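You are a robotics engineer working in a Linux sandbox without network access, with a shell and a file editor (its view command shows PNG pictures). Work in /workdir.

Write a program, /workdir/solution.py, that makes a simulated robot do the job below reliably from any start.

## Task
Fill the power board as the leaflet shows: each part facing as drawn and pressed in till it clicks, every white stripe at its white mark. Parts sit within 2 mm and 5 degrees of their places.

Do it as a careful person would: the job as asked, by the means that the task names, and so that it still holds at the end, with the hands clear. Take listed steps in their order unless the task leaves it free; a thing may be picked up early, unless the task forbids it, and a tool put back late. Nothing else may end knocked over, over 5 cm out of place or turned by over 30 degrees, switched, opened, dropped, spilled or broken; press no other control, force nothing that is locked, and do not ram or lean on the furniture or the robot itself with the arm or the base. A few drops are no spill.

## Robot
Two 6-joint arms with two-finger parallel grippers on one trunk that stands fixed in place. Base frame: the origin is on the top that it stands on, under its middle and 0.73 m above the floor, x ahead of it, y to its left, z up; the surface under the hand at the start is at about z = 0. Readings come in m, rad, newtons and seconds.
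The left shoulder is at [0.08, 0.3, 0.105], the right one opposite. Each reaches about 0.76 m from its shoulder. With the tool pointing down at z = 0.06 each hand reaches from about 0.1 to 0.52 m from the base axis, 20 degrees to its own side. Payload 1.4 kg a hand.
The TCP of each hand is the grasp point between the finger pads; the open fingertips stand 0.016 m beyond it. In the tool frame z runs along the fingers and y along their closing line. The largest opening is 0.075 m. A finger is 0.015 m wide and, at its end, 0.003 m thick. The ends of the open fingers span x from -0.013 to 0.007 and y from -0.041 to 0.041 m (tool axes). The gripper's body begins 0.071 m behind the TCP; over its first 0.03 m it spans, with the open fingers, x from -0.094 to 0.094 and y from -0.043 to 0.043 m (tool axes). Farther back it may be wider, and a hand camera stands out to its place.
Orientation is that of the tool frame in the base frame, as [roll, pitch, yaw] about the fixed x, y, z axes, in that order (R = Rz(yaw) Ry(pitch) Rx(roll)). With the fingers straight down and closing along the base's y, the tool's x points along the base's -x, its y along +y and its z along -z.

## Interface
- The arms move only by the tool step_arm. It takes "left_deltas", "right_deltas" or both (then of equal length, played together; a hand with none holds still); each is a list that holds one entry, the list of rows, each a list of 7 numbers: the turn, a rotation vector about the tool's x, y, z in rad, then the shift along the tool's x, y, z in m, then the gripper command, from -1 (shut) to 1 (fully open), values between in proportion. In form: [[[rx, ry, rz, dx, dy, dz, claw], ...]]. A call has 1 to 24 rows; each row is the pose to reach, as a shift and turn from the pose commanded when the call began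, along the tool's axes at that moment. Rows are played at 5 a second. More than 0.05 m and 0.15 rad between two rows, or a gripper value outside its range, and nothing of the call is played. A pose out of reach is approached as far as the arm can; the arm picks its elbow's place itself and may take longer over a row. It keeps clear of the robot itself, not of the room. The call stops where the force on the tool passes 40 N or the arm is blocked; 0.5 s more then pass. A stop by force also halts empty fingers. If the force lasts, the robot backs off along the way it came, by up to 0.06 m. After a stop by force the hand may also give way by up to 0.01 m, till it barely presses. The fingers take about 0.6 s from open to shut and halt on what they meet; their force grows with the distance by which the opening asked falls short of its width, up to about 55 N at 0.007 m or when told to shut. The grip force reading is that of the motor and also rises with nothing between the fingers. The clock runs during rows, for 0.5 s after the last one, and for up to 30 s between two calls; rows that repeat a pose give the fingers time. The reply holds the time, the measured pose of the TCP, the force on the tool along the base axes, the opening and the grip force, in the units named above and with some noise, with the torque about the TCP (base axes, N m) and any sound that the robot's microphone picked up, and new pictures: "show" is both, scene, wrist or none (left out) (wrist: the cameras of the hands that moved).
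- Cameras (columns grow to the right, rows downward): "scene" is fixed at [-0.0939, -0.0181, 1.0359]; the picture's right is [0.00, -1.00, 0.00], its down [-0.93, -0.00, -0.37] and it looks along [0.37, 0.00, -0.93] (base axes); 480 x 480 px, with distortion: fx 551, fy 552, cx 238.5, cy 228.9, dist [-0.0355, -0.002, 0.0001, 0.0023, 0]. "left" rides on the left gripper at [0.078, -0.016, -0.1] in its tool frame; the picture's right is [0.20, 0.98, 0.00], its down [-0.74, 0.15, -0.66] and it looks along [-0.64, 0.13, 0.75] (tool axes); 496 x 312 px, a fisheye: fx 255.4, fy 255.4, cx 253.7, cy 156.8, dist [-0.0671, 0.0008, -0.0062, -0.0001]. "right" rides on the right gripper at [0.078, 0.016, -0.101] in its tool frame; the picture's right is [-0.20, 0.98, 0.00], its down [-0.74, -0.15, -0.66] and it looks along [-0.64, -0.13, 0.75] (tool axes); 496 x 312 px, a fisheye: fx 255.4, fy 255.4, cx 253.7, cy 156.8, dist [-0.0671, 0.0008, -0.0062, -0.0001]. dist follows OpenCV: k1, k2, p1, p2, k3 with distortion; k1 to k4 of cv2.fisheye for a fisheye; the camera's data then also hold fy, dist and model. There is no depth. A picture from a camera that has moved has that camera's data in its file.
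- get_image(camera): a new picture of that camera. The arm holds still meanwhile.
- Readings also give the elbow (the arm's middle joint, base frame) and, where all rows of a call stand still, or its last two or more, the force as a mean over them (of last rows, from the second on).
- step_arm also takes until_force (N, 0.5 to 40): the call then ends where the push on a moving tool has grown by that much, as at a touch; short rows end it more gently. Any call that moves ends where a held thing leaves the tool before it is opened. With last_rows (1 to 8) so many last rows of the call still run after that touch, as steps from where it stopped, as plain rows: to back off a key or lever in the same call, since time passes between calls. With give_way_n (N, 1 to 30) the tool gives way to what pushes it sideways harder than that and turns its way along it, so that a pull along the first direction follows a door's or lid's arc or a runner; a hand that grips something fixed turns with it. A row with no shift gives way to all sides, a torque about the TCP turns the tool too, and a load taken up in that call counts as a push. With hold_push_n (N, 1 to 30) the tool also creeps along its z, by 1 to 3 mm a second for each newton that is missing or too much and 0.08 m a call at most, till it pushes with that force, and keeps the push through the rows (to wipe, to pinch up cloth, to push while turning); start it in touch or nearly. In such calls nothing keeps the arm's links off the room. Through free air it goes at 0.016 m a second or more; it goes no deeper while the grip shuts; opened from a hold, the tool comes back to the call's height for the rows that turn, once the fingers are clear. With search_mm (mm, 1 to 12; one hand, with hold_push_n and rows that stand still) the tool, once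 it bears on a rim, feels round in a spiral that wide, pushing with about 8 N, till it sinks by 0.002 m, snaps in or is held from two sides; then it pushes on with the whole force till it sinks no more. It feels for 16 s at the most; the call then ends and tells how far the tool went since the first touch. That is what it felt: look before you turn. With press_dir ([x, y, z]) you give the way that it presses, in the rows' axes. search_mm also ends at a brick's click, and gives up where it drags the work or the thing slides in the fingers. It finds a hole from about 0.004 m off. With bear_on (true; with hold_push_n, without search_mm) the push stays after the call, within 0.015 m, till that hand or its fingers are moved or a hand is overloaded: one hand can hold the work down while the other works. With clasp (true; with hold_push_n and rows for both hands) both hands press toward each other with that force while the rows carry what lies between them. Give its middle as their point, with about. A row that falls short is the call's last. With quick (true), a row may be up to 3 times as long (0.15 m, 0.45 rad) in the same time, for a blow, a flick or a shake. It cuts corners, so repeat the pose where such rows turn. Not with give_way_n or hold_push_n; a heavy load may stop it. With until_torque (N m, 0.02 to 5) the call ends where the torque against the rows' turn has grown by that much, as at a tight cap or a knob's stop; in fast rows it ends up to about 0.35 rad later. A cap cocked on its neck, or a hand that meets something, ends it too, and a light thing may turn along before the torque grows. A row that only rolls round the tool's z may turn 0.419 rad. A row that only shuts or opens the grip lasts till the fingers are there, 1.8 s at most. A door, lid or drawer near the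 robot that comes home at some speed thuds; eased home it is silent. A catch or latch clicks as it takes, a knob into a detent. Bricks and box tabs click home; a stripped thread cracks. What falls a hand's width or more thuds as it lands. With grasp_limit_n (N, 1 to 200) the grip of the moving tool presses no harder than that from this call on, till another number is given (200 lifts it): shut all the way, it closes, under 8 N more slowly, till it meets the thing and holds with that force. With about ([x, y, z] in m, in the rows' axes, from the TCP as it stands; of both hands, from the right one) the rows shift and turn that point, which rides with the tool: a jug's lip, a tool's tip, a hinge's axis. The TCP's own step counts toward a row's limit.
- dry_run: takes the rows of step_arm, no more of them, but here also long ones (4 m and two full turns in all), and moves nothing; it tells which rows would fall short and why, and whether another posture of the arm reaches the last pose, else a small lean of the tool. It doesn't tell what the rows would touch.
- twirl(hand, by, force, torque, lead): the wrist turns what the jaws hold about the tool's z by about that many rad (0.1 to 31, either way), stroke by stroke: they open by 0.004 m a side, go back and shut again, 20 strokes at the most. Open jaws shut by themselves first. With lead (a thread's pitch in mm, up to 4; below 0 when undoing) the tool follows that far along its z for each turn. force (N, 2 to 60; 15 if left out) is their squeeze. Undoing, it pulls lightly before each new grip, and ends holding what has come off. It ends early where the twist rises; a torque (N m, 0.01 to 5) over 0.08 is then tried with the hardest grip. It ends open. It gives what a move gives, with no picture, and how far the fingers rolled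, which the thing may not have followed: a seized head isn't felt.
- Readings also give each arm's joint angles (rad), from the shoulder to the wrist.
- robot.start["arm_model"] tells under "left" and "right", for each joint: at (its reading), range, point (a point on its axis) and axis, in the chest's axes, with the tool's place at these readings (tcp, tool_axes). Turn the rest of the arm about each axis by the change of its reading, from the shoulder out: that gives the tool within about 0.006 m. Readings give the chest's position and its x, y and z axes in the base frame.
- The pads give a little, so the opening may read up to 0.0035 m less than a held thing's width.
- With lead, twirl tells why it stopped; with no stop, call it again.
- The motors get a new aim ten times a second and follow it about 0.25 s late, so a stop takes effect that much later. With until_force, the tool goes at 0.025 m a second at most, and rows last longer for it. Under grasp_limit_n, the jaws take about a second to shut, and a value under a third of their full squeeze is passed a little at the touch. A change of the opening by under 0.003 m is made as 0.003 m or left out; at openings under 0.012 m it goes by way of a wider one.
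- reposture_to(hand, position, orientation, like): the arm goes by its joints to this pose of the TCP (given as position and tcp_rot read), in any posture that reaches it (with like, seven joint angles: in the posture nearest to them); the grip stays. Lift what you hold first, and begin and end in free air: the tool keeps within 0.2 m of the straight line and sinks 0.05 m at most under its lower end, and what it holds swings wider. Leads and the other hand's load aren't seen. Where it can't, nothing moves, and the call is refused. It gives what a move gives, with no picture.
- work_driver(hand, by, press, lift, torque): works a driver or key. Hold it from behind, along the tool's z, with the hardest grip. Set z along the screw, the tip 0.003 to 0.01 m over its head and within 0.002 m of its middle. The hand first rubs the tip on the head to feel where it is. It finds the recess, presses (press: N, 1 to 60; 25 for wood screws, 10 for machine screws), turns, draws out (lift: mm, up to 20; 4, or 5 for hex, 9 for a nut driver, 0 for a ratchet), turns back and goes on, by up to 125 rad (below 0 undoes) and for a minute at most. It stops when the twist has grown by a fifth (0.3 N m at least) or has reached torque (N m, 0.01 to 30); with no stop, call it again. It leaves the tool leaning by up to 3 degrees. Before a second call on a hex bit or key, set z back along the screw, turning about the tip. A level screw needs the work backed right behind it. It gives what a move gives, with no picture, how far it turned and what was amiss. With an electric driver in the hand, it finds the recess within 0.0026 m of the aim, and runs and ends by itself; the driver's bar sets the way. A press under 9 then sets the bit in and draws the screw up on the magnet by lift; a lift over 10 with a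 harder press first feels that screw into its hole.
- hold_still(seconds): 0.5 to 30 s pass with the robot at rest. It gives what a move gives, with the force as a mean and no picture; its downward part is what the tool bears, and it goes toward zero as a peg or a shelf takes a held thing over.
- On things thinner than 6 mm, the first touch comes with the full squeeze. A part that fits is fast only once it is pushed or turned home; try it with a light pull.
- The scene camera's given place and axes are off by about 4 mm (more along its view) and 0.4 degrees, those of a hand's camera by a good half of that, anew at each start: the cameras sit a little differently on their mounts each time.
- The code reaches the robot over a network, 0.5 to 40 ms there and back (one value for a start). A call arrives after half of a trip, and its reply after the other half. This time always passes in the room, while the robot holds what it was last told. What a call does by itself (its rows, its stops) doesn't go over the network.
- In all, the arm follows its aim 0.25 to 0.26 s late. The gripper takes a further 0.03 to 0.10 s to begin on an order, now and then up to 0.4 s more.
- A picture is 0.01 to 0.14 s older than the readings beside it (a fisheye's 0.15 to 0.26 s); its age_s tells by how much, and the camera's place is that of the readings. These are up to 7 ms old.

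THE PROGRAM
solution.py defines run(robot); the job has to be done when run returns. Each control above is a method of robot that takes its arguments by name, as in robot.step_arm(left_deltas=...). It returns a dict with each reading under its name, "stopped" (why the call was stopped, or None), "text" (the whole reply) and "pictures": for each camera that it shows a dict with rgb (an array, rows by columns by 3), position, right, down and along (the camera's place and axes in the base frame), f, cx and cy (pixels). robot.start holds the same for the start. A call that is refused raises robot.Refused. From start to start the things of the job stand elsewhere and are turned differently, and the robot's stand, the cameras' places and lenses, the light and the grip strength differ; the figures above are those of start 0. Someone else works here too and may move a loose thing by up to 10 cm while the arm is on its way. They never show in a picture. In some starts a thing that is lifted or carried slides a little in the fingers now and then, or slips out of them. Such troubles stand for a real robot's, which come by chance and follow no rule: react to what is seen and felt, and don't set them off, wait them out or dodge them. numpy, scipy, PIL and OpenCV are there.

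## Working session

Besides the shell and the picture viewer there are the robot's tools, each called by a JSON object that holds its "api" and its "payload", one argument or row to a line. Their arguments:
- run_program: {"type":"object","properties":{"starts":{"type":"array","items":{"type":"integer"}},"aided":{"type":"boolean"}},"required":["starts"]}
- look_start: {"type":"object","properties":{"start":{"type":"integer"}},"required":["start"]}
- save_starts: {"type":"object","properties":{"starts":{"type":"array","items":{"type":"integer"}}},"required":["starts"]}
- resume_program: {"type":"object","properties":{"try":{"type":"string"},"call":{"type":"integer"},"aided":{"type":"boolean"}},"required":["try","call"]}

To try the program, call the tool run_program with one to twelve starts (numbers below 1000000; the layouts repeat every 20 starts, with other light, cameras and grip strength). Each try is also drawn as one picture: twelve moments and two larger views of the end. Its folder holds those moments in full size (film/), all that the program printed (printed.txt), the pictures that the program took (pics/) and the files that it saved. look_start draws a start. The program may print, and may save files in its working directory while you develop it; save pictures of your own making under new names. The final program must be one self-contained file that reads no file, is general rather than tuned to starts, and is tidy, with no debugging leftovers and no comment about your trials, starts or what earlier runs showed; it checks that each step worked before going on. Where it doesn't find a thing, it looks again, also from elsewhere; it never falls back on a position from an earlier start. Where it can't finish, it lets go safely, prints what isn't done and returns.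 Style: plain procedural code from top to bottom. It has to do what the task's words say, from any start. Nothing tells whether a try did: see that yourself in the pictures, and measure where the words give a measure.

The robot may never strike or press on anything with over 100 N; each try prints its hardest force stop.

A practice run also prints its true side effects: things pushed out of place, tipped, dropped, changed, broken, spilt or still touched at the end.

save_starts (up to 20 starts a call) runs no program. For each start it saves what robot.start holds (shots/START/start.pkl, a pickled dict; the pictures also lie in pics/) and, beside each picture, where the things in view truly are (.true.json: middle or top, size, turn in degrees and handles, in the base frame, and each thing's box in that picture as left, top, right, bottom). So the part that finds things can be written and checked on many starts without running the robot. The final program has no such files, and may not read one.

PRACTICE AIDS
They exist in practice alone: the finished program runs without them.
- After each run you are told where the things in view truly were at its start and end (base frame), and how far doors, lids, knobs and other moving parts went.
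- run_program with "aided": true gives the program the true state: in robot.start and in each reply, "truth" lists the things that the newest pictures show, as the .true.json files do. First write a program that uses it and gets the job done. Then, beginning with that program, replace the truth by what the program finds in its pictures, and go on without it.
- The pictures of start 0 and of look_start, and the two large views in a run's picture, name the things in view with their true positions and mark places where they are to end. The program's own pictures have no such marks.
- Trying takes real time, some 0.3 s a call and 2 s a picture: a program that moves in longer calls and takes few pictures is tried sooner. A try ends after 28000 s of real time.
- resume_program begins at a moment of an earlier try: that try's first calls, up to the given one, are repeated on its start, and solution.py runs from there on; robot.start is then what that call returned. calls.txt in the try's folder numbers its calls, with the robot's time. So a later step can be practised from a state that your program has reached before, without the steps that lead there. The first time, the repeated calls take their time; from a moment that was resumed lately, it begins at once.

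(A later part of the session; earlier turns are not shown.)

```bash
cd /workdir; cat src/25_room.py src/30_motion.py
```

```text
# ---------------------------------------------------------------- the robot's shape and what it must keep clear of (mm)

FINGER = [(16, -11, 5, 3), (-10, -26, 8, 10), (-35, -56, 8, 19), (-50, -88, 8, 24)]
ARM_BALLS = [(1, 0, 0, 70, 40), (1, 0, 0, 135, 40), (1, 0, 0, 200, 40), (1, 0, 0, 264, 50), (2, 35, 0, 50, 42), (2, 95, 0, 60, 35),
             (2, 145, 0, 60, 33), (2, 195, 0, 60, 33), (2, 245, 0, 60, 43), (3, 35, 0, 35, 38), (3, 74, 0, 55, 38), (4, -5, 0, 0, 38)]
BENCH = [(-79, 79, -121, 121, 14), (-75.5, 75.5, -111, 111, 21.5), (-61, 61, 106, 121, 25), (-61, 61, -121, -106, 25),
         (-6, 26, 384, 416, 80), (-118, -62, 432, 478, 39), (-55, 75, -470, -340, 44), (-131, -89, -533, -347, 27), (-140, 105, -780, -505, 28),
         (-25, 55, 478, 590, 112), (-140, 60, 480, 700, 25)]
LEAFLETS = [(-800, -352), (-221, 221), (318, 820)]


def finger_balls():
    """Balls (x, y, z, radius) that fill a finger; y runs outward from its pad."""
    table, balls = np.array(FINGER[::-1], float), []
    for z in (14.5, 11, 7, 2, -4, -11, -19, -28, -38, -49):
        low, high, thick = (np.interp(z, table[:, 0], table[:, k]) for k in (1, 2, 3))
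        count = int((high - low) / max(0.8 * thick, 5)) + 1
        balls += [(x, thick / 2, z, thick / 2) for x in np.linspace(low + thick / 2, high - thick / 2, count)]
    return np.array(balls) * MM


FINGER_BALLS = finger_balls()


def hand_balls(hand, opening):
    """Balls that fill the gripper, in the tool's frame."""
    body = [(x, y, -73, 18) for x in (-76, -55, -34, -13) for y in (-25, 0, 25)] + [(-44, 0, -103, 32), (-44, 0, -133, 32), (-74, 0, -95, 20)]
    camera = [(x, -SIDE[hand] * x / 5, -116, 9) for x in (-5, 10, 25, 40, 55)] + [(81, -16 * SIDE[hand], -108, 19)]
    finger = FINGER_BALLS + [0, opening / 2, 0, 0]
    return np.concatenate([finger, finger * [1, -1, 1, 1], np.array(body + camera) * MM])


def move_balls(M, balls):
    middles = carry(M, balls[:, :3])
    return np.concatenate([middles, np.broadcast_to(balls[:, 3:], middles.shape[:-1] + (1,))], -1)


def arm_balls(hand, q):
    frames, balls = links(hand, q), np.array(ARM_BALLS)
    return np.concatenate([move_balls(frames[k], balls[balls[:, 0] == k, 1:] * MM) for k in (1, 2, 3, 4)], -2)


def block(M, low, high):
    """A box between two corners in the frame M: the pose that leads into its own frame, and its half size."""
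    low, high = np.array(low) * MM, np.array(high) * MM
    return inverse(M @ shift((low + high) / 2)), (high - low) / 2


def foot_blocks():
    return [block(shift([0.06, y, 0]), *box) for y in (-0.3, 0.3) for box in (((-40, -100, 0), (40, 100, 22)), ((-45, -45, 0), (55, 45, 140)))]


def fixed_blocks():
    """The table, the robot's feet and mast, and the fittings round the board."""
    level, base = board_pose() @ shift(-now.errors[2] * Z), np.eye(4)
    blocks = [block(base, (-2000, -2000, -500), (2000, 2000, 0)), block(base, (-45, -45, 0), (45, 45, 25)),
              block(base, (-25, -25, 0), (25, 25, 900)), *foot_blocks()]
    blocks += [block(level, (x0, y0, 0), (x1, y1, top)) for x0, x1, y0, y1, top in BENCH]
    return blocks + [block(level @ pose(turn(0.55 * Y), [0.176, 0, 0]), (0, y0, 0), (200, y1, 320)) for y0, y1 in LEAFLETS]


def block_distances(balls, blocks):
    """How far each ball (last axis but one) is from the nearest block."""
    flat = np.nan_to_num(balls.reshape(-1, 4).astype(np.float32))
    low, high = flat[:, :3].min(0), flat[:, :3].max(0)
    nearest = np.full(len(flat), 0.1, np.float32)
    for into, half in blocks:
        if (abs(carry(into, (low + high) / 2)) - half - abs(into[:3, :3]) @ (high - low) / 2).max() < 0.1:
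            out = abs(np.float32(into[:3, :3]) @ flat[:, :3].T + np.float32(into[:3, 3:])) - np.float32(half[:, None])
            nearest = np.minimum(nearest, np.sqrt((np.maximum(out, 0) ** 2).sum(0)) + np.minimum(out.max(0), 0))
    return (nearest - flat[:, 3]).reshape(balls.shape[:-1])


def ball_distance(a, b):
    """The least distance between two sets of balls, or between those of two stacks."""
    a, b = a.astype(np.float32), b.astype(np.float32)
    squares = (a[..., :3] ** 2).sum(-1)[..., None] + (b[..., :3] ** 2).sum(-1)[..., None, :] - 2 * a[..., :3] @ np.swapaxes(b[..., :3], -1, -2)
    return (np.sqrt(np.maximum(squares, 0)) - a[..., 3:] - b[..., None, :, 3]).min((-1, -2))


def rough_balls(hand, opening, load=()):
    """Fewer and larger balls round the gripper and its load."""
    finger = np.array([(-3, 2, 9, 9), (-7, 4, -6, 16), (-8, 8, -28, 18), (-35, 8, -30, 18), (-10, 12, -48, 18), (-42, 12, -50, 18),
                       (-72, 12, -52, 18)]) * MM + [0, opening / 2, 0, 0]
    return np.concatenate([finger, finger * [1, -1, 1, 1], hand_balls(hand, opening)[2 * len(FINGER_BALLS):], np.reshape(load, (-1, 4))])


def width_of(hand):
    return now.reading[hand + "_width"]


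def body_balls(hand, q, opening=None):
    tool = rough_balls(hand, width_of(hand) if opening is None else opening, load_balls(hand))
    return np.concatenate([arm_balls(hand, q), move_balls(tool_pose(hand, q), tool)], -2)


def self_room(hand, q, opening):
    """The room that is left before the robot's controller, which goes by the joints' readings, keeps the hand off the feet, its upper arm or the mast."""
    frames, balls = links(hand, q - now.errors[ARM_ERRORS[hand]][:6]), rough_balls(hand, opening)
    feet = [block(now.base[hand] @ shift([0.06, y, 0]), (-17, -wide, 0), (17, wide, top)) for y in (-0.3, 0.3) for wide, top in ((82, 48), (17, 150))]
    upper_arm = [block(np.eye(4), (-34, -15, -22), (18, 15, 264))]
    mast = move_balls(inverse(frames[-1]) @ now.base[hand], np.array([(0, 0, 37.5, 54)]) * MM)
    room = np.minimum(block_distances(move_balls(frames[-1], balls), feet), block_distances(move_balls(inverse(frames[1]) @ frames[-1], balls), upper_arm))
    return np.minimum(room.min(-1) - 0.018, ball_distance(mast, hand_balls(hand, opening)))


def clearance(hand, q, blocks, other=None, opening=None):
    """The room round the arm at each set of joint angles. The other arm's balls count as 1 cm larger."""
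    opening = width_of(hand) if opening is None else opening
    balls = body_balls(hand, q, opening)
    room = np.minimum(block_distances(balls[..., 2:, :], blocks).min(-1), self_room(hand, q, opening))
    return room if other is None else np.minimum(room, ball_distance(balls, other) - 0.01)


def within_limits(q, margin=0.05):
    return ((q > LIMITS[:, 0] + margin) & (q < LIMITS[:, 1] - margin)).all(-1)


def way_is_free(hand, path, blocks, other, ends):
    """Whether the arm keeps 2 cm clear along the path, or nearly as much as its ends have, near them."""
    fine = np.concatenate([np.linspace(a, b, int(abs(b - a).max() / 0.07) + 2) for a, b in zip(path, path[1:])])
    needed = np.minimum.reduce([np.minimum(room - 0.003 + 0.05 * abs(fine - q).max(1), 0.02) for q, room in ends])
    return all((clearance(hand, fine[k::4], blocks, other) > needed[k::4]).all() for k in (2, 0, 1, 3) if len(fine) > k)


def find_way(hand, goal, blocks):
    """A path of joint angles to the goal, straight or by way of one or two other postures; None where there is none."""
    start, other = true_joints(hand), body_balls(OTHER[hand], true_joints(OTHER[hand]))
    ends = [(q, clearance(hand, q, blocks, other)) for q in (start, goal)]
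    if way_is_free(hand, [start, goal], blocks, other, ends):
        return [goal]
    count = 500
    scatter = now.chance.normal(size=(count, 1, 6)) * now.chance.uniform(0.05, 0.6, (count, 1, 1)) * [0.7, 1, 1, 1, 0.7, 0.7]
    shares = np.sort(now.chance.uniform(-0.3, 1.3, (count, 2, 1)).clip(0, 1), 1)
    vias = start + shares * (goal - start) + scatter
    vias = vias[within_limits(vias).all(1)]
    vias = vias[(clearance(hand, vias, blocks, other) > 0.02).all(1)]
    lengths = [sum(np.linalg.norm(b - a) for a, b in zip([start, *via], [*via, goal])) for via in vias]
    return next(([*via, goal] for via in vias[np.argsort(lengths)] if way_is_free(hand, [start, *via, goal], blocks, other, ends)), None)


def depth_image(view, balls, blocks):
    """For each pixel, how far away the nearest of the balls and blocks is; zero outside the lens's circle."""
    height, width = view.rgb.shape[:2]
    lines = rays(view.lens, np.stack(np.meshgrid(np.arange(0.5, width, 2), np.arange(0.5, height, 2)), -1)).reshape(-1, 3)
    depth = np.where(lines[:, 2] > 0.5, 9, 0).astype(np.float32)
    for into, half in blocks:
        M = into @ view.camera
        pace = np.float32(M[:3, :3] @ lines.T + 1e-9)
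        a, b = np.float32(-half - M[:3, 3])[:, None] / pace, np.float32(half - M[:3, 3])[:, None] / pace
        enter, leave = np.minimum(a, b).max(0), np.maximum(a, b).min(0)
        depth = np.where((enter < leave) & (enter > 0), np.minimum(depth, enter), depth)
    depth = cv2.resize(depth.reshape(height // 2, width // 2), (width, height), interpolation=cv2.INTER_NEAREST)
    nearest, middles = np.full_like(depth, 9), carry(inverse(view.camera), balls[:, :3])
    ranges = np.linalg.norm(middles, axis=1)
    for k in np.argsort(-ranges):
        if ranges[k] > 2 * balls[k, 3] + 0.02 and middles[k, 2] > 0.35 * ranges[k]:
            radius = view.lens["f"] * np.arcsin(balls[k, 3] / ranges[k]) * (1.1 + 0.15 * (1 - middles[k, 2] / ranges[k])) + 2.5
            cv2.circle(nearest, np.round(project(view.lens, middles[k])).astype(int), int(radius), float(ranges[k]), -1)
    return np.minimum(depth, nearest)


# ---------------------------------------------------------------- motion

# How far an aim must lead a moving joint (mrad): friction, friction per N m of load, offset, offset per N m; and the doubt of each.
LEADS = np.array([[5, 0, 0, 0], [5.5, 2.2, 0, 0], [5, 2.1, 0, -0.8], [11, 4, 0, 0], [12, 8, 0, 0], [12, 0, 0, 0]]) * MM
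LEAD_DOUBTS = np.array([[2, 0, 1, 0], [3, 0.6, 2, 0.6], [3, 0.6, 2, 0.8], [3, 6, 2, 6], [4, 8, 2, 8], [4, 0, 2, 0]]) * MM
STIFFNESS = np.array([80, 80, 80, 10, 10, 10])
WIDEST = 0.075


def note(reply):
    now.reading, now.clicks = reply, now.clicks + ("snap" in reply["text"])
    return reply


def check_loads():
    """Raises InterruptedError where a held thing has left the fingers."""
    for hand, thing in now.held.items():
        if thing and width_of(hand) < 0.5 * now.gripped[hand]:
            now.held[hand] = None
            lose(thing)
            raise InterruptedError(f"the {thing.kind} has slipped out of the fingers")


def play(aims, opening=None, **options):
    """Commands the hands through rows of joint angles; aims and opening are keyed by hand. Returns why it stopped."""
    now.opening.update(opening or {})
    count, first = max(len(rows) for rows in aims.values()), 0
    aims = {hand: np.array([rows[min(i, len(rows) - 1)] for i in range(count)]) for hand, rows in aims.items()}
    while first < count:
        deltas, last = {}, min(first + 24, count)
        for hand, rows in aims.items():
            origin, claw = tool_pose(hand, now.aim[hand]), float(np.clip(2 * now.opening[hand] / WIDEST - 1, -1, 1))
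            deltas[hand] = [gap(origin, G).tolist() + [claw] for G in tool_pose(hand, rows[first:last])]
            last = min([last] + [first + i for i, row in enumerate(deltas[hand]) if np.linalg.norm(row[:3]) > 2.5])
        try:
            reply = note(now.robot.step_arm(**{hand + "_deltas": [rows[:last - first]] for hand, rows in deltas.items()}, **options))
        except now.robot.Refused as refusal:
            return str(refusal)
        trouble = reply["stopped"] or ("out of reach" if "out of reach" in reply["text"] else None)
        for hand in HANDS:
            if reply["stopped"] or (trouble and hand in aims):
                now.aim[hand], now.sure[hand] = read_joints(hand), False
            elif hand in aims:
                now.aim[hand] = aims[hand][last - 1]
        check_loads()
        if trouble:
            return trouble
        first = last
    return None


def spaced(hand, path, shift_step, turn_step):
    """Rows along a path of joint angles, no farther apart than the steps."""
    fine = np.concatenate([np.linspace(a, b, 12, endpoint=False) for a, b in zip(path, path[1:])] + [path[-1:]])
    G = tool_pose(hand, fine)
    D = inverse(G[:-1]) @ G[1:]
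    turned = np.arccos(np.clip((np.trace(D[:, :3, :3], axis1=1, axis2=2) - 1) / 2, -1, 1))
    steps = np.maximum.reduce([np.linalg.norm(D[:, :3, 3], axis=1) / shift_step, turned / turn_step,
                               abs(np.diff(fine, axis=0)).max(1) / (1.2 * turn_step)])
    along = np.r_[0, np.cumsum(steps + 1e-9)]
    pace = np.r_[0.5, np.ones(max(int(along[-1] - 0.3), 0)), 0.6, 0.2]
    wanted = np.cumsum(pace) / pace.sum() * along[-1]
    return np.stack([np.interp(wanted, along, fine[:, j]) for j in range(6)], -1)


def lead_terms(hand, q, way):
    torques = np.r_[0, weight_torques(hand, q), 0]
    return np.stack([way, way * abs(torques), np.ones(6), torques], -1)


def leads(hand, q, way):
    """How far the aims must lie beyond the joints to move them this way, as learnt from the latest moves."""
    terms = lead_terms(hand, q, way)
    expected = (terms * LEADS).sum(1)
    for j in range(6):
        moves = [move for move in now.moves[hand][-80:] if move.telling[j]]
        if moves:
            F, places = np.array([terms[j]] + [move.terms[j] for move in moves]), np.array([q] + [move.q for move in moves])
            near = np.exp(-((places[:, None] - places) ** 2).sum(-1) / 0.4 ** 2)
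            K = F * LEAD_DOUBTS[j] ** 2 @ F.T + 0.0025 ** 2 * (near * (1 + np.outer(F[:, 0], F[:, 0])) + 1.5 * np.eye(len(F)))
            expected[j] += K[0, 1:] @ np.linalg.solve(K[1:, 1:], [move.strain[j] for move in moves] - F[1:] @ LEADS[j])
    return expected


def follow(hand, path, shift_step, turn_step, rest, free=True, **options):
    """Makes the true joint angles follow the path, leading each joint by its friction. Returns why it stopped."""
    start, read = true_joints(hand), read_joints(hand)
    rows = spaced(hand, np.array([start, *path]), shift_step, turn_step)
    steps = np.diff(np.r_[[start], rows], axis=0)
    errors = np.linspace(joint_errors(hand, read), joint_errors(hand, rows[-1]), len(rows) + 1)[1:]
    lead = np.where(steps > 0, *[leads(hand, rows[-1], way * np.ones(6)) + way * BACKLASH for way in (1, -1)])
    aims = np.where(abs(rows - start).max(0) > 0.001, rows - errors + lead, now.aim[hand])
    aims = list(np.clip(aims, LIMITS[:, 0] + 0.003, LIMITS[:, 1] - 0.003))
    now.strained[hand] = not free
    trouble = play({hand: aims + aims[-1:] * rest}, **options)
    if free and now.sure[hand] and not trouble:
        q, way = read_joints(hand), np.sign(steps[-1])
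        telling = ((q - read) * way > 0.006) & (steps[-3:].sum(0) * way > 0.006)
        now.moves[hand].append(Record(q=q, terms=lead_terms(hand, q, way), strain=now.aim[hand] - q, telling=telling))
    return trouble


def travel(hand, goal, rest=3):
    """Moves the arm briskly through free air to these true joint angles. Tells whether it got there."""
    for attempt in range(3):
        if not now.sure[hand]:
            set_aim(hand)
        path = find_way(hand, goal, all_blocks())
        if path is not None and not follow(hand, path, 0.07 / (1 + attempt), 0.28 / (1 + attempt), rest, quick=True):
            return True
    return False


def line(A, B, count=5):
    """Poses along the straight way from A to B."""
    v = gap(A, B)
    return np.array([A @ nudge(v * k / count) for k in range(1, count + 1)])


def glide(hand, G, step=0.012, rest=3, **options):
    """Moves the tool straight to the true pose G."""
    path = joints_for(hand, line(true_tool(hand), G))
    path = path[np.isfinite(path).all(1)]
    return follow(hand, path, step, 0.07, rest, **options) if len(path) else "out of reach"


def miss_of(hand, G, weights=(0.02, 0.02, 0.03, 1, 1, 1)):
    """How far the tool is from the pose G; a turn counts by what it does a little way off."""
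    return np.linalg.norm(gap(true_tool(hand), G) * weights)


def settle(hand, G, tolerance=0.001, weights=(0.02, 0.02, 0.03, 1, 1, 1), tries=5):
    """Works off what friction has left between the tool and the pose G. Joints move in small jerks, so it stirs as few as will do."""
    for _ in range(tries):
        q, here = true_joints(hand), true_tool(hand)
        miss, J = gap(here, G) * weights, jacobian(hand, q, here) * np.array(weights)[:, None]
        choices = []
        for moving in np.stack(grid(*[(0, 1)] * 6), -1):
            step = np.linalg.solve((J * moving).T @ (J * moving) + 0.02 ** 2 * np.eye(6), (J * moving).T @ miss)
            if (abs(step) >= 0.003 * moving).all() and within_limits(q + step, 0.015):
                choices.append((((miss - J @ step) ** 2).sum() + ((J * moving * 0.0025) ** 2).sum() + ((0.03 * step) ** 2).sum(), step))
        step = min(choices, key=lambda choice: choice[0])[1] if choices else np.zeros(6)
        if np.linalg.norm(miss) < tolerance or not step.any() or follow(hand, [q + step], 0.02, 0.1, 0):
            break
    return miss_of(hand, G, weights) < 2 * tolerance


def push(hand, point, force, twist=0, along=-Z):
    """Bears on what the tool touches at the point with this force, by straining each joint as much as that takes. The twist turns it about the upright."""
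    q, J = read_joints(hand), jacobian(hand, true_joints(hand), shift(point))
    strain = force * along @ J[3:] / STIFFNESS
    way = np.clip(strain / 0.01, -1, 1) * [1, 1, 1, 0, 0, 0]
    aim = np.clip(q + strain + leads(hand, q, way) + np.linalg.lstsq(J, twist * np.eye(6)[2], 0.005)[0], LIMITS[:, 0] + 0.003, LIMITS[:, 1] - 0.003)
    count = max(3, int(abs(aim - now.aim[hand]).sum() / 0.1) + 1)
    now.strained[hand] = True
    return play({hand: [*np.linspace(now.aim[hand], aim, count + 1)[1:], aim]})


def grip(hand, opening):
    """Opens or shuts the fingers and gives the width that they come to."""
    play({hand: [now.aim[hand]] * 3}, {hand: opening})
    return width_of(hand)


def set_aim(hand):
    """Gives the arm an absolute aim where it stands, so that what it is commanded is known again."""
    q = np.clip(read_joints(hand), LIMITS[:, 0] + 0.02, LIMITS[:, 1] - 0.02)
    G = inverse(now.base[hand]) @ tool_pose(hand, q)
    try:
        note(now.robot.reposture_to(hand=hand, position=G[:3, 3].tolist(), orientation=Rotation.from_matrix(G[:3, :3]).as_euler("xyz").tolist()))
        now.aim[hand], now.sure[hand] = q, True
    except now.robot.Refused:
        pass


def robot_balls(view):
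    """The balls of both arms, those of the picture's own hand placed by its camera."""
    sets = [arm_balls(hand, true_joints(hand)) for hand in HANDS if hand != view.hand]
    return np.concatenate(sets + [move_balls(tool_in(view, hand), hand_balls(hand, width_of(hand))) for hand in HANDS])


def tool_in(view, hand):
    return view.camera @ inverse(camera_mount(hand)) if hand == view.hand else true_tool(hand)


def pose_in(view, thing):
    return tool_in(view, thing.hand) @ thing.pose if thing.hand else pose_of(thing)


def blocks_in(view, but=None):
    return [b for thing in now.things if thing is not but for b in thing_blocks(thing, pose_in(view, thing))]


def make_view(name, picture):
    view = Record(hand=name, lens=now.lens[name], marks=0, rgb=picture["rgb"].astype(np.float32))
    view.grey = view.rgb[..., :2].mean(-1)
    if name == "scene":
        view.camera = given_place(picture) if now.scene is None else board_pose() @ now.scene
    else:
        view.q, view.camera = taut_joints(name), true_tool(name) @ camera_mount(name)
    view.free = np.float32(depth_image(view, robot_balls(view), blocks_in(view)) > 5)
    if name != "scene":
        place_view(view)
    view.balls = robot_balls(view)
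    prepare(view)
    return view


def look(name):
    """A new picture. Pictures are older than the readings, so an arm that still trails far behind its aim first gets time to come to rest."""
    if name in HANDS and not now.strained[name] and abs(now.aim[name] - read_joints(name)).max() > 0.035:
        play({name: [now.aim[name]] * 3})
    return make_view(name, now.robot.get_image(camera=name)["pictures"][name])


def begin(robot):
    now.robot, now.reading, now.sights, now.scene, now.clicks = robot, robot.start, [], None, 0
    now.opening, now.sure, now.held = dict.fromkeys(HANDS, WIDEST), dict.fromkeys(HANDS, False), dict.fromkeys(HANDS)
    now.moves, now.strained, now.gripped, now.clear = {hand: [] for hand in HANDS}, dict.fromkeys(HANDS, False), {}, {}
    now.chance, now.things, now.lost, now.phantoms, now.unseen = np.random.default_rng(0), [], [], [], []
    now.first_errors, now.first_spread = usual_errors()
    now.spread = now.first_spread
    set_errors(now.first_errors)
    pictures = robot.start["pictures"]
    now.lens = {name: {key: picture[key] for key in ("f", "fy", "cx", "cy", "dist", "model")} for name, picture in pictures.items()}
    now.aim = {hand: read_joints(hand) for hand in HANDS}
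    now.mount = {hand: inverse(read_tool(hand)) @ given_place(pictures[hand]) for hand in HANDS}
    for hand in HANDS:
        own = Record(lens=now.lens[hand], rgb=pictures[hand]["rgb"], camera=now.mount[hand])
        now.clear[hand] = cv2.erode(np.float32(depth_image(own, hand_balls(hand, WIDEST), []) > 5), np.ones((25, 25)), borderValue=0)
```

```bash
cd /workdir; cat src/40_things.py src/45_looking.py src/70_job.py
```

```text
# ---------------------------------------------------------------- what is known of the things on the bench

# The parts in the leaflet's order, with the place (mm, board frame) of the middle of each one's underside.
PLACES = [("fuse", (-34, -12, 3.5)), ("fuse", (-61, -12, 3.5)), ("relay", (-53, 87, 0)), ("relay", (-53, 44, 0)),
          ("terminal block", (-55, -78, 0)), ("choke", (-2, 8, 0)), ("transformer", (-4, 75, 0)), ("control card", (-8, -66, 3.5)),
          ("rectifier", (49, -72, 0)), ("capacitor", (49, 83, 0)), ("capacitor", (49, 38, 0)), ("capacitor", (49, -7, 0))]
SOCKETS = [((x - dx, -12 - dy, 0), (x + dx, -12 + dy, top)) for x in (-34, -61) for dx, dy, top in ((7, 18, 13), (3, 22, 10.5))] \
    + [((-13, -97.5, 0), (-3, -34.5, 11))]


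def place_pose(place):
    return board_pose() @ shift(np.array(PLACES[place][1]) * MM)


def new_thing(kind, P):
    return Record(kind=kind, model=model_of(kind), pose=inverse(board_pose()) @ P, hand=None, place=None, failures=[], setbacks=0, fumbles=0,
                  shoves=0, clearness=None, odds=np.zeros(len(flips_of(kind))))


def seated(thing, place):
    thing.place, thing.pose = place, inverse(board_pose()) @ place_pose(place)


def pose_of(thing):
    """A thing's pose in the base frame. thing.pose is given in the frame of the hand that holds it, else of the board."""
    return (true_tool(thing.hand) if thing.hand else board_pose()) @ thing.pose


def middle_of(thing):
    return carry(pose_of(thing), thing.model.middle)


def load_balls(hand):
    thing = now.held[hand]
    if thing is None:
        return []
    half = (thing.model.high - thing.model.low) / 2
    radius = min(half.min() + 0.002, 0.012)
    spots = np.stack(grid(*[np.linspace(-1, 1, int(h / radius + 0.8)) * max(h - 0.7 * radius, 0) for h in half]), -1)
    return move_balls(thing.pose, np.c_[thing.model.middle + spots, np.full(len(spots), radius)])


def thing_blocks(thing, P):
    """Boxes round a thing at the pose P."""
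    return [block(P, low, high) for low, high in outer_boxes(thing.kind)]


@cache
def outer_boxes(kind):
    """The corners of a box round each main piece of a thing or, where it has many, round those of each paint."""
    main = [(paint, points) for paint, points in SHAPES[kind] if np.ptp(points, axis=0).min() > 1.5 or np.ptp(points, axis=0).max() > 30]
    if len(main) > 3:
        main = [(paint, np.concatenate([points for its, points in main if its == paint])) for paint in dict(main)]
    return [(points.min(0), points.max(0)) for _, points in main]


def all_blocks(but=None):
    blocks = fixed_blocks() + [block(board_pose(), *corners) for corners in SOCKETS] + now.unseen
    return blocks + [b for thing in now.things if thing is not but and not thing.hand for b in thing_blocks(thing, pose_of(thing))]


def spread_about(model, P, angles, shifts):
    """The covariance along a part's axes of doubts that are given along the base's axes, about the part's middle."""
    A = carry_nudge(shift(-carry(P, model.middle)) @ P)
    return A @ np.diag(np.r_[np.broadcast_to(angles, 3), np.broadcast_to(shifts, 3)] ** 2) @ A.T


def joint_likeness(views, model, poses, stride=1):
    """The mean likeness over the pictures that have the part in sight."""
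    scores, shares = np.array([likeness(view, model, poses, stride) for view in views]).swapaxes(0, 1)
    return scores.sum(0) / np.maximum(shares.mean(1).sum(), 0.8)




# ---------------------------------------------------------------- keeping track of things by sight

@cache
def flips_of(kind):
    """The turns, end for end and about the upright axis, that leave a part's outline much as it is."""
    if kind == "fuse" or kind not in GRIPS:
        return np.eye(4)[None]
    count, middle = {"capacitor": 36, "choke": 1}.get(kind, 2), np.array(GRIPS[kind][-1][2]) * MM
    over, spin = grid((0, np.pi), np.arange(count) * 2 * np.pi / count)
    return shift(middle) @ pose(turns(0, over) @ turns(2, spin)) @ shift(-middle)


def flip_scores(view, model, poses):
    """The log odds that one picture gives to each flip of a part. But for a capacitor's plain marks, a single picture doesn't prove much."""
    marks, pins = np.array([(marking_score(view, model, P), pin_score(view, model, P)) for P in poses]).T
    if model.kind == "capacitor":
        return marks + pins + np.r_[tab_scores(view, poses[0]), tab_scores(view, poses[36])]
    scores = 0.6 * marks + pins + 12 * likeness(view, model, poses)[0]
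    return np.maximum(scores - scores.max(), -5)


def best_flip(views, thing, P):
    """Adds what the pictures tell to the odds of each flip of the thing. Gives the likeliest flip, and the pose that goes with it."""
    flips, model, rolls = flips_of(thing.kind), thing.model, thing.kind == "capacitor"
    poses = P @ flips
    if len(flips) > 1 and not rolls:
        poses = np.array([best_near(views, model, M, spread_about(model, M, 0.03, 0.0015), 3, 60) for M in poses])
    odds = (0.7 if rolls else 0.9) * thing.odds + sum(flip_scores(view, model, poses) for view in views)
    k = (odds + 0.5 * (np.arange(len(odds)) == 0) * (not rolls)).argmax()
    order = np.einsum("aij,bij->ab", (flips[k] @ flips)[:, :3, :3], flips[:, :3, :3]).argmax(1)
    thing.odds = np.maximum(odds[order] - odds[k], -7 if rolls else -12)
    return flips[k], poses[k]


def refit(views, thing, spread, flip=False):
    """The likeness and the pose of a thing near where it is expected, or farther off if it shows much better there.
    With flip, it may prove to lie the other way round."""
    for view in views:
        view.depth = depth_image(view, view.balls, blocks_in(view, thing))
    expected = pose_in(views[0], thing)
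    near, far = best_near(views, thing.model, expected, 1.5 * spread, pull=0.012), best_near(views, thing.model, expected, 9 * spread, 6)
    surprise = np.sqrt(gap(expected, far) @ np.linalg.solve(spread, gap(expected, far)))
    P, spread = (far, 9 * spread) if np.diff(joint_likeness(views, thing.model, np.array([near, far])))[0] > 0.12 + 0.035 * surprise else (near, spread)
    if flip and len(thing.odds) > 1:
        F, P = best_flip(views, thing, P)
        thing.pose, expected, spread = thing.pose @ F, expected @ F, carry_nudge(F) @ spread @ carry_nudge(F).T
    P = fit_edges(views, thing.model, expected, spread, P)
    return joint_likeness(views, thing.model, P[None])[0], P


def between_pads(thing):
    """The pose of a held thing, set square and central between the pads."""
    across = thing.pose[1, :3]
    axis = abs(across).argmax()
    round_about = {"capacitor": 2, "fuse": 1}.get(thing.kind, axis)
    closing = np.eye(3)[axis] * np.sign(across[axis]) if axis == round_about else unit(across * (np.arange(3) != round_about))
    middle = np.array(next((grip for grip in GRIPS[thing.kind] if grip[0] == axis), GRIPS[thing.kind][0])[2]) * MM
    P = shift(PAD) @ pose(turn(np.cross(thing.pose[:3, :3] @ closing, Y))) @ shift(-PAD) @ thing.pose
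    return shift(-carry(P, middle)[1] * Y) @ P


def hold_look(hand, doubt=1, watched=False):
    """Looks how the held thing sits in the fingers, also with the other hand's camera if that watches it. Gives the hand's own picture."""
    thing, views = now.held[hand], [look(name) for name in (hand, OTHER[hand])[:1 + watched]]
    view, views = views[0], views[:1] + [second for second in views[1:] if second.marks >= 4]
    may_skew = doubt >= 1 and thing.kind == "control card" and width_of(hand) > 0.036
    if doubt >= 1 and not may_skew:
        thing.pose = between_pads(thing)
    spread = spread_about(thing.model, thing.pose, (0.07, 0.12, 0.07) if may_skew else (0.02, 0.07 * doubt, 0.02), (0.0025 * doubt, 0.0007, 0.0025 * doubt))
    spread[2, 2] += 0.08 ** 2 * (thing.kind == "capacitor")
    (view.score, P), view.paired = refit(views, thing, spread, doubt >= 1), len(views) > 1
    noise = doubt < 1 and not view.paired and not differs(thing, pose_in(view, thing), P, 0.0015, 0.06)
    thing.pose = thing.pose @ nudge(gap(pose_in(view, thing), P) * (0.25 if noise else 1))
    return view


def lose(thing):
    """Notes that a thing is no longer where it was thought to be."""
    now.lost.append(middle_of(thing))
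    now.things = [other for other in now.things if other is not thing]


def check_things(view, wanted):
    """Fits the wanted thing and its loose neighbours anew. One that shows badly or has moved much has to be examined again."""
    for thing in [t for t in loose_parts() if np.linalg.norm(middle_of(t) - middle_of(wanted)) < 0.09]:
        view.depth = depth_image(view, view.balls, blocks_in(view, thing))
        before = pose_of(thing)
        if likeness(view, thing.model, before[None])[1][0] > (0.15 if thing is wanted else 0.6):
            score, P = refit([view], thing, spread_about(thing.model, before, (0.03, 0.03, 0.08), (0.004, 0.004, 0.001)), thing is wanted)
            if score < 0.45 * min(thing.clearness or 0.6, 0.8) / (1 + thing.fumbles) or differs(thing, before, P, 0.009, 4):
                thing.clearness = None
            else:
                thing.pose = inverse(board_pose()) @ P


# ---------------------------------------------------------------- surveying the bench

def bench_spots(beyond, step=0.025):
    """Points all over the part of the bench on which things usually lie, and that far beyond it."""
    spots = np.stack(grid(np.arange(0.07 - beyond, 0.58, step), now.errors[1] + np.arange(-0.37 - beyond, 0.38 + beyond, step), [0.015]), -1)
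    return spots[block_distances(np.c_[spots + 0.03 * Z, np.zeros(len(spots))], fixed_blocks()) > 0]


def view_quality(hand, cameras, spots):
    """How well the hand's camera would show each spot from each pose, were nothing but its own gripper in the way."""
    seen = carry(inverse(cameras), spots)
    ranges = np.linalg.norm(seen, axis=-1)
    clear = sample(now.clear[hand], project(now.lens[hand], seen), cv2.INTER_NEAREST)
    return clear * np.minimum(0.24 / ranges, 1) ** 2 * np.clip((cameras[:, 2:3, 3] - spots[:, 2]) / ranges * 1.5 - 0.3, 0, 1)


def outlooks(hand, targets, lines, other):
    """Tool poses at which one of the lines in the camera's frame ends at its target, and the arm is clear of all things and of the other arm's balls."""
    count, chance, mount = len(targets), now.chance, camera_mount(hand)
    R = turns(2, np.arctan2(targets[:, 1] - shoulder(hand)[1], targets[:, 0] - shoulder(hand)[0]) + chance.uniform(-0.5, 0.5, count)) \
        @ turns(0, chance.uniform(-0.8, 0.8, count)) @ turns(1, chance.uniform(-1, 0.8, count)) @ np.diag([-1, 1, -1]) @ turns(2, chance.uniform(-1.9, 1.9, count))
    G = pose(R, targets - (R @ carry(mount, lines)[..., None])[..., 0])
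    G = G[within_limits(joints_for(hand, G), 0.1)][:count // 10]
    return G[clearance(hand, joints_for(hand, G), all_blocks(), other) > 0.024] if len(G) else G


def vantage(hand, spots, needs, earlier=(), near=0.2):
    """A tool pose from which the camera sees most of what is needed, unlike the earlier postures, and how much that is."""
    lines = unit([0, -0.3, 1]) * now.chance.uniform(near, 1.6 * near, (4000, 1))
    G = outlooks(hand, spots[now.chance.choice(len(spots), len(lines), p=needs / needs.sum())], lines, body_balls(OTHER[hand], parked(OTHER[hand])))
    if len(G) == 0:
        return None, 0
    worth = view_quality(hand, G @ camera_mount(hand), spots) @ needs
    for before in earlier:
        worth *= 1 - 0.8 * np.exp(-((joints_for(hand, G) - before) ** 2).sum(1) / 1.2 ** 2)
    return G[worth.argmax()], worth.max()


def unhidden(eyes, points, balls, blocks):
    """For each eye and point, whether none of the balls and blocks stands between the two."""
    probes = points[:, None] + unit(eyes[:, None] - points)[:, :, None] * np.arange(0.003, 0.12, 0.009)[:, None]
    probes = np.concatenate([probes, np.full(probes.shape[:-1] + (1,), 0.001)], -1)
    return np.array([(ball_distance(some, balls) > 0) & (block_distances(some, blocks).min(1) > 0) for some in probes])


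def watch(hand, thing):
    """Brings the free hand's camera to where it sees the board, and the held thing from another side than its holder. Tells whether it is there."""
    holder, tool, middle = thing.hand, true_tool(thing.hand), middle_of(thing)
    stages = joints_for(holder, np.array([shift(-0.015 * Z) @ tool, pose_over(holder, tool, Z)]))
    taken = [body_balls(holder, q) + [0, 0, 0, 0.012] for q in (true_joints(holder), *stages) if np.isfinite(q).all()]
    lines = unit(now.chance.uniform([-0.7, -0.5, 1], [0.7, -0.1, 1], (30000, 3))) * now.chance.uniform(0.16, 0.3, (30000, 1))
    G = outlooks(hand, np.tile(middle, (len(lines), 1)), lines, np.concatenate(taken))[:200]
    if len(G) == 0:
        return False
    cameras, points = G @ camera_mount(hand), carry(pose_of(thing), thing.model.edge[::len(thing.model.edge) // 25])
    eyes, balls = cameras[:, :3, 3] - middle, np.r_[arm_balls(holder, true_joints(holder)), move_balls(tool, hand_balls(holder, width_of(holder)))]
    marks = carry(board_pose(), np.array(MARKS)[::3] * [MM, MM, 0] + 0.002 * Z)
    shown = [(view_quality(hand, cameras, spots) * unhidden(cameras[:, :3, 3], spots, balls, all_blocks())).mean(1) for spots in (points, marks)]
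    across = np.linalg.norm(np.cross(unit(eyes), unit((tool @ camera_mount(holder))[:3, 3] - middle)), axis=1)
    worth = shown[0] * np.sqrt(shown[1]) * across ** 3 / np.linalg.norm(eyes, axis=1)
    return any(travel(hand, joints_for(hand, G[k])) for k in np.argsort(-worth)[:3] if worth[k] > 0)


def find_board():
    """Finds the board roughly in the fixed camera's picture. Tells whether it is there."""
    view = look("scene")
    match, camera = print_search(view, inverse(board_pose()) @ view.camera, 300, np.arange(-3, 4) * 0.04, [0])
    board = view.camera @ inverse(camera)
    now.first_errors[:4] = *board[:2, 3], BOARD_TOP, np.arctan2(board[1, 0], board[0, 0])
    set_errors(now.first_errors)
    now.scene = register(view, camera, np.diag([0.008] * 3 + [0.008] * 3) ** 2)[0] if match > 0.5 else None
    return match > 0.5


def learn_arm(hand):
    """Looks at the board from several sides to learn how the arm and its camera err. Tells whether it has seen the board."""
    marks, earlier, views = carry(board_pose(), np.array(MARKS) * [MM, MM, 0]), [], []
    for _ in range(9):
        G = vantage(hand, marks, np.ones(len(marks)), earlier)[0]
        if G is not None and reach(hand, G):
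            earlier.append(true_joints(hand))
            view = look(hand)
            views += [Record(lens=view.lens, grey=view.grey)] * (view.marks >= 18)
        if len(views) == 5:
            find_fingertips(hand, views)
            break
    return len(views) > 1


def sweep(spots, needs, most):
    """Looks at the spots from one place after another, and gives the pictures one by one."""
    for _ in range(most):
        choices = [(*vantage(hand, spots, needs + 1e-6), hand) for hand in HANDS]
        G, _, hand = max(choices, key=lambda choice: choice[1])
        if G is None:
            continue
        quality = view_quality(hand, (G @ camera_mount(hand))[None], spots)[0]
        needs *= 1 - 0.4 * quality
        park(OTHER[hand])
        if reach(hand, G):
            view = look(hand)
            view.depth = depth_image(view, view.balls, foot_blocks())
            needs *= 1 - 0.9 * quality * in_sight(view, carry(inverse(view.camera), spots))[1]
            yield view


# ---------------------------------------------------------------- the job

def loose_parts():
    return [thing for thing in now.things if thing.kind in GRIPS and thing.place is None and thing.hand is None]


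def in_the_way(place):
    """The loose parts that lie on the board at the place or close beside it."""
    room, found = thing_blocks(model_of(PLACES[place][0]), shift(np.array(PLACES[place][1]) * MM)), []
    for thing in loose_parts():
        points = np.insert(carry(thing.pose, thing.model.edge), 3, 0, -1)
        if ((abs(points[:, :2]) < (0.072, 0.108)).all(1) & (block_distances(points, room) < 0.022)).any():
            found.append(thing)
    return found


def due_parts(place):
    """The parts to take up next: those that lie in the way, else those that belong at the place."""
    return in_the_way(place) or [thing for thing in loose_parts() if thing.kind == PLACES[place][0]]


def take_stock(place):
    """Finds what has been lost, and makes sure how the parts for this place lie."""
    for attempt in range(4):
        lost, now.lost = now.lost, []
        if lost and attempt % 2 == 0:
            search(4, lost)
        if (lost and attempt % 2) or not due_parts(place):
            search(12)
        for thing in due_parts(place):
            if thing.clearness is None:
                examine(thing)
        if due_parts(place) and not now.lost:
            break


def best_pick(things, place):
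    """The hand, the part and the grasp that lead most easily to the place, else any that takes a part up; None where there is none."""
    options = [(hand, thing, with_pinning(hand, thing, pickings(hand, thing, pose_of(thing)))) for thing in things for hand in HANDS]
    ways = [(way.cost, hand, thing, way.grasp) for hand, thing, grasps in options if (way := way_on(hand, thing, place, grasps))]
    ways += [(grasps.cost[0] + (8 if thing.fumbles >= 2 else 1000), hand, thing, pick_from(grasps, 0)) for hand, thing, grasps in options if len(grasps.T)]
    return min(ways, key=lambda way: way[0])[1:] if ways else None


def take_up(place):
    """Takes up a part for the place. Where none can be gripped, it shoves one into the open."""
    take_stock(place)
    things, clicks = [thing for thing in due_parts(place) if thing.clearness], now.clicks
    lodged = [thing for thing in things if on_clips(thing, place)]
    if lodged and lodged[0].fumbles < 2:
        lodged[0].clearness, lodged[0].fumbles = None, lodged[0].fumbles + 1
        push_home(lodged[0], place)
    elif choice := best_pick([thing for thing in things if thing.fumbles < 3], place):
        hand, thing, grasp = choice
        worked = pick(hand, thing, grasp)
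        thing.setbacks, thing.fumbles = 0, {True: 0, None: thing.fumbles + 0.6, False: thing.fumbles + 1}[worked]
        if worked is False:
            thing.clearness = None
            thing.failures.append((hand, grasp.T))
    elif things:
        thing = things[now.chance.integers(len(things))]
        if not pad_under(thing) and (plan := best_shove(thing)):
            shove(plan.hand, thing, plan)
        thing.clearness, thing.fumbles, thing.shoves = None, 0, thing.shoves + 1
        if now.clicks > clicks and any(thing is other for other in lodged):
            seated(thing, place)
        elif thing.shoves > 3:
            refute(thing)


def bring_on(hand, place):
    """Presses the held part in or hands it over. Where neither will do, it lays the part down."""
    thing = now.held[hand]
    held = Record(T=inverse(thing.pose)[None], width=np.array([width_of(hand)]), hold=np.array([0.005]), cost=np.zeros(1))
    way = way_on(hand, thing, place, held, slack=1) if thing.setbacks < 5 and not in_the_way(place) else None
    if way is None:
        return put_down(hand, place)
    if way.take is None:
        grasp, worked = way.grasp, insert(hand, thing, place, way.grasp)
    else:
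        hand, grasp, worked = OTHER[hand], way.take, hand_over(hand, thing, way)
    thing.setbacks += {True: 0.7, None: 1, False: 2}[worked]
    if worked is False:
        thing.failures.append((hand, grasp.T))


def next_step(place):
    holders = [hand for hand in HANDS if now.held[hand]]
    if holders:
        bring_on(holders[0], place)
    else:
        take_up(place)


def carefully(step, *arguments):
    """Takes a step and gives its result. Where it is broken off, the hands draw back and the result is False."""
    try:
        return step(*arguments)
    except (InterruptedError, ValueError, IndexError, cv2.error, now.robot.Refused) as trouble:
        print("A step was broken off:", trouble)
    for hand in HANDS:
        with suppress(InterruptedError):
            if not now.held[hand]:
                grip(hand, max(width_of(hand), 0.02))
            back_away(hand, Z)
    return False


def fill(place):
    """Works at one place till its part has clicked in. Tells whether it has."""
    for _ in range(40):
        carefully(next_step, place)
        if any(thing.place == place for thing in now.things):
            return True
    return False


def get_ready():
    """Finds the board, learns how the arms err and finds the things on the bench. Tells whether the work can begin."""
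    now.unseen = [UNSEEN]
    for hand in HANDS:
        park(hand)
    if not any(find_board() for _ in range(3)):
        return False
    for hand in HANDS:
        if not (learn_arm(hand) or learn_arm(hand)):
            return False
        park(hand)
    search(12, beyond=0)
    if any(map(missing, CUES)):
        search(10)
    return True


def clear_away():
    """Lays down what the hands still hold and draws both arms back."""
    for hand in HANDS:
        if now.held[hand]:
            put_down(hand)
    for hand in HANDS:
        if not park(hand):
            back_away(hand, Z)
            park(hand)


def run(robot):
    begin(robot)
    places = list(range(len(PLACES)))
    if any(carefully(get_ready) for _ in range(3)):
        while places and fill(places[0]):
            places.pop(0)
    if carefully(clear_away) is False:
        carefully(clear_away)
    if places:
        print("Not fitted:", ", ".join(PLACES[place][0] for place in places))
    else:
        print("Every part has clicked into its place.")
```

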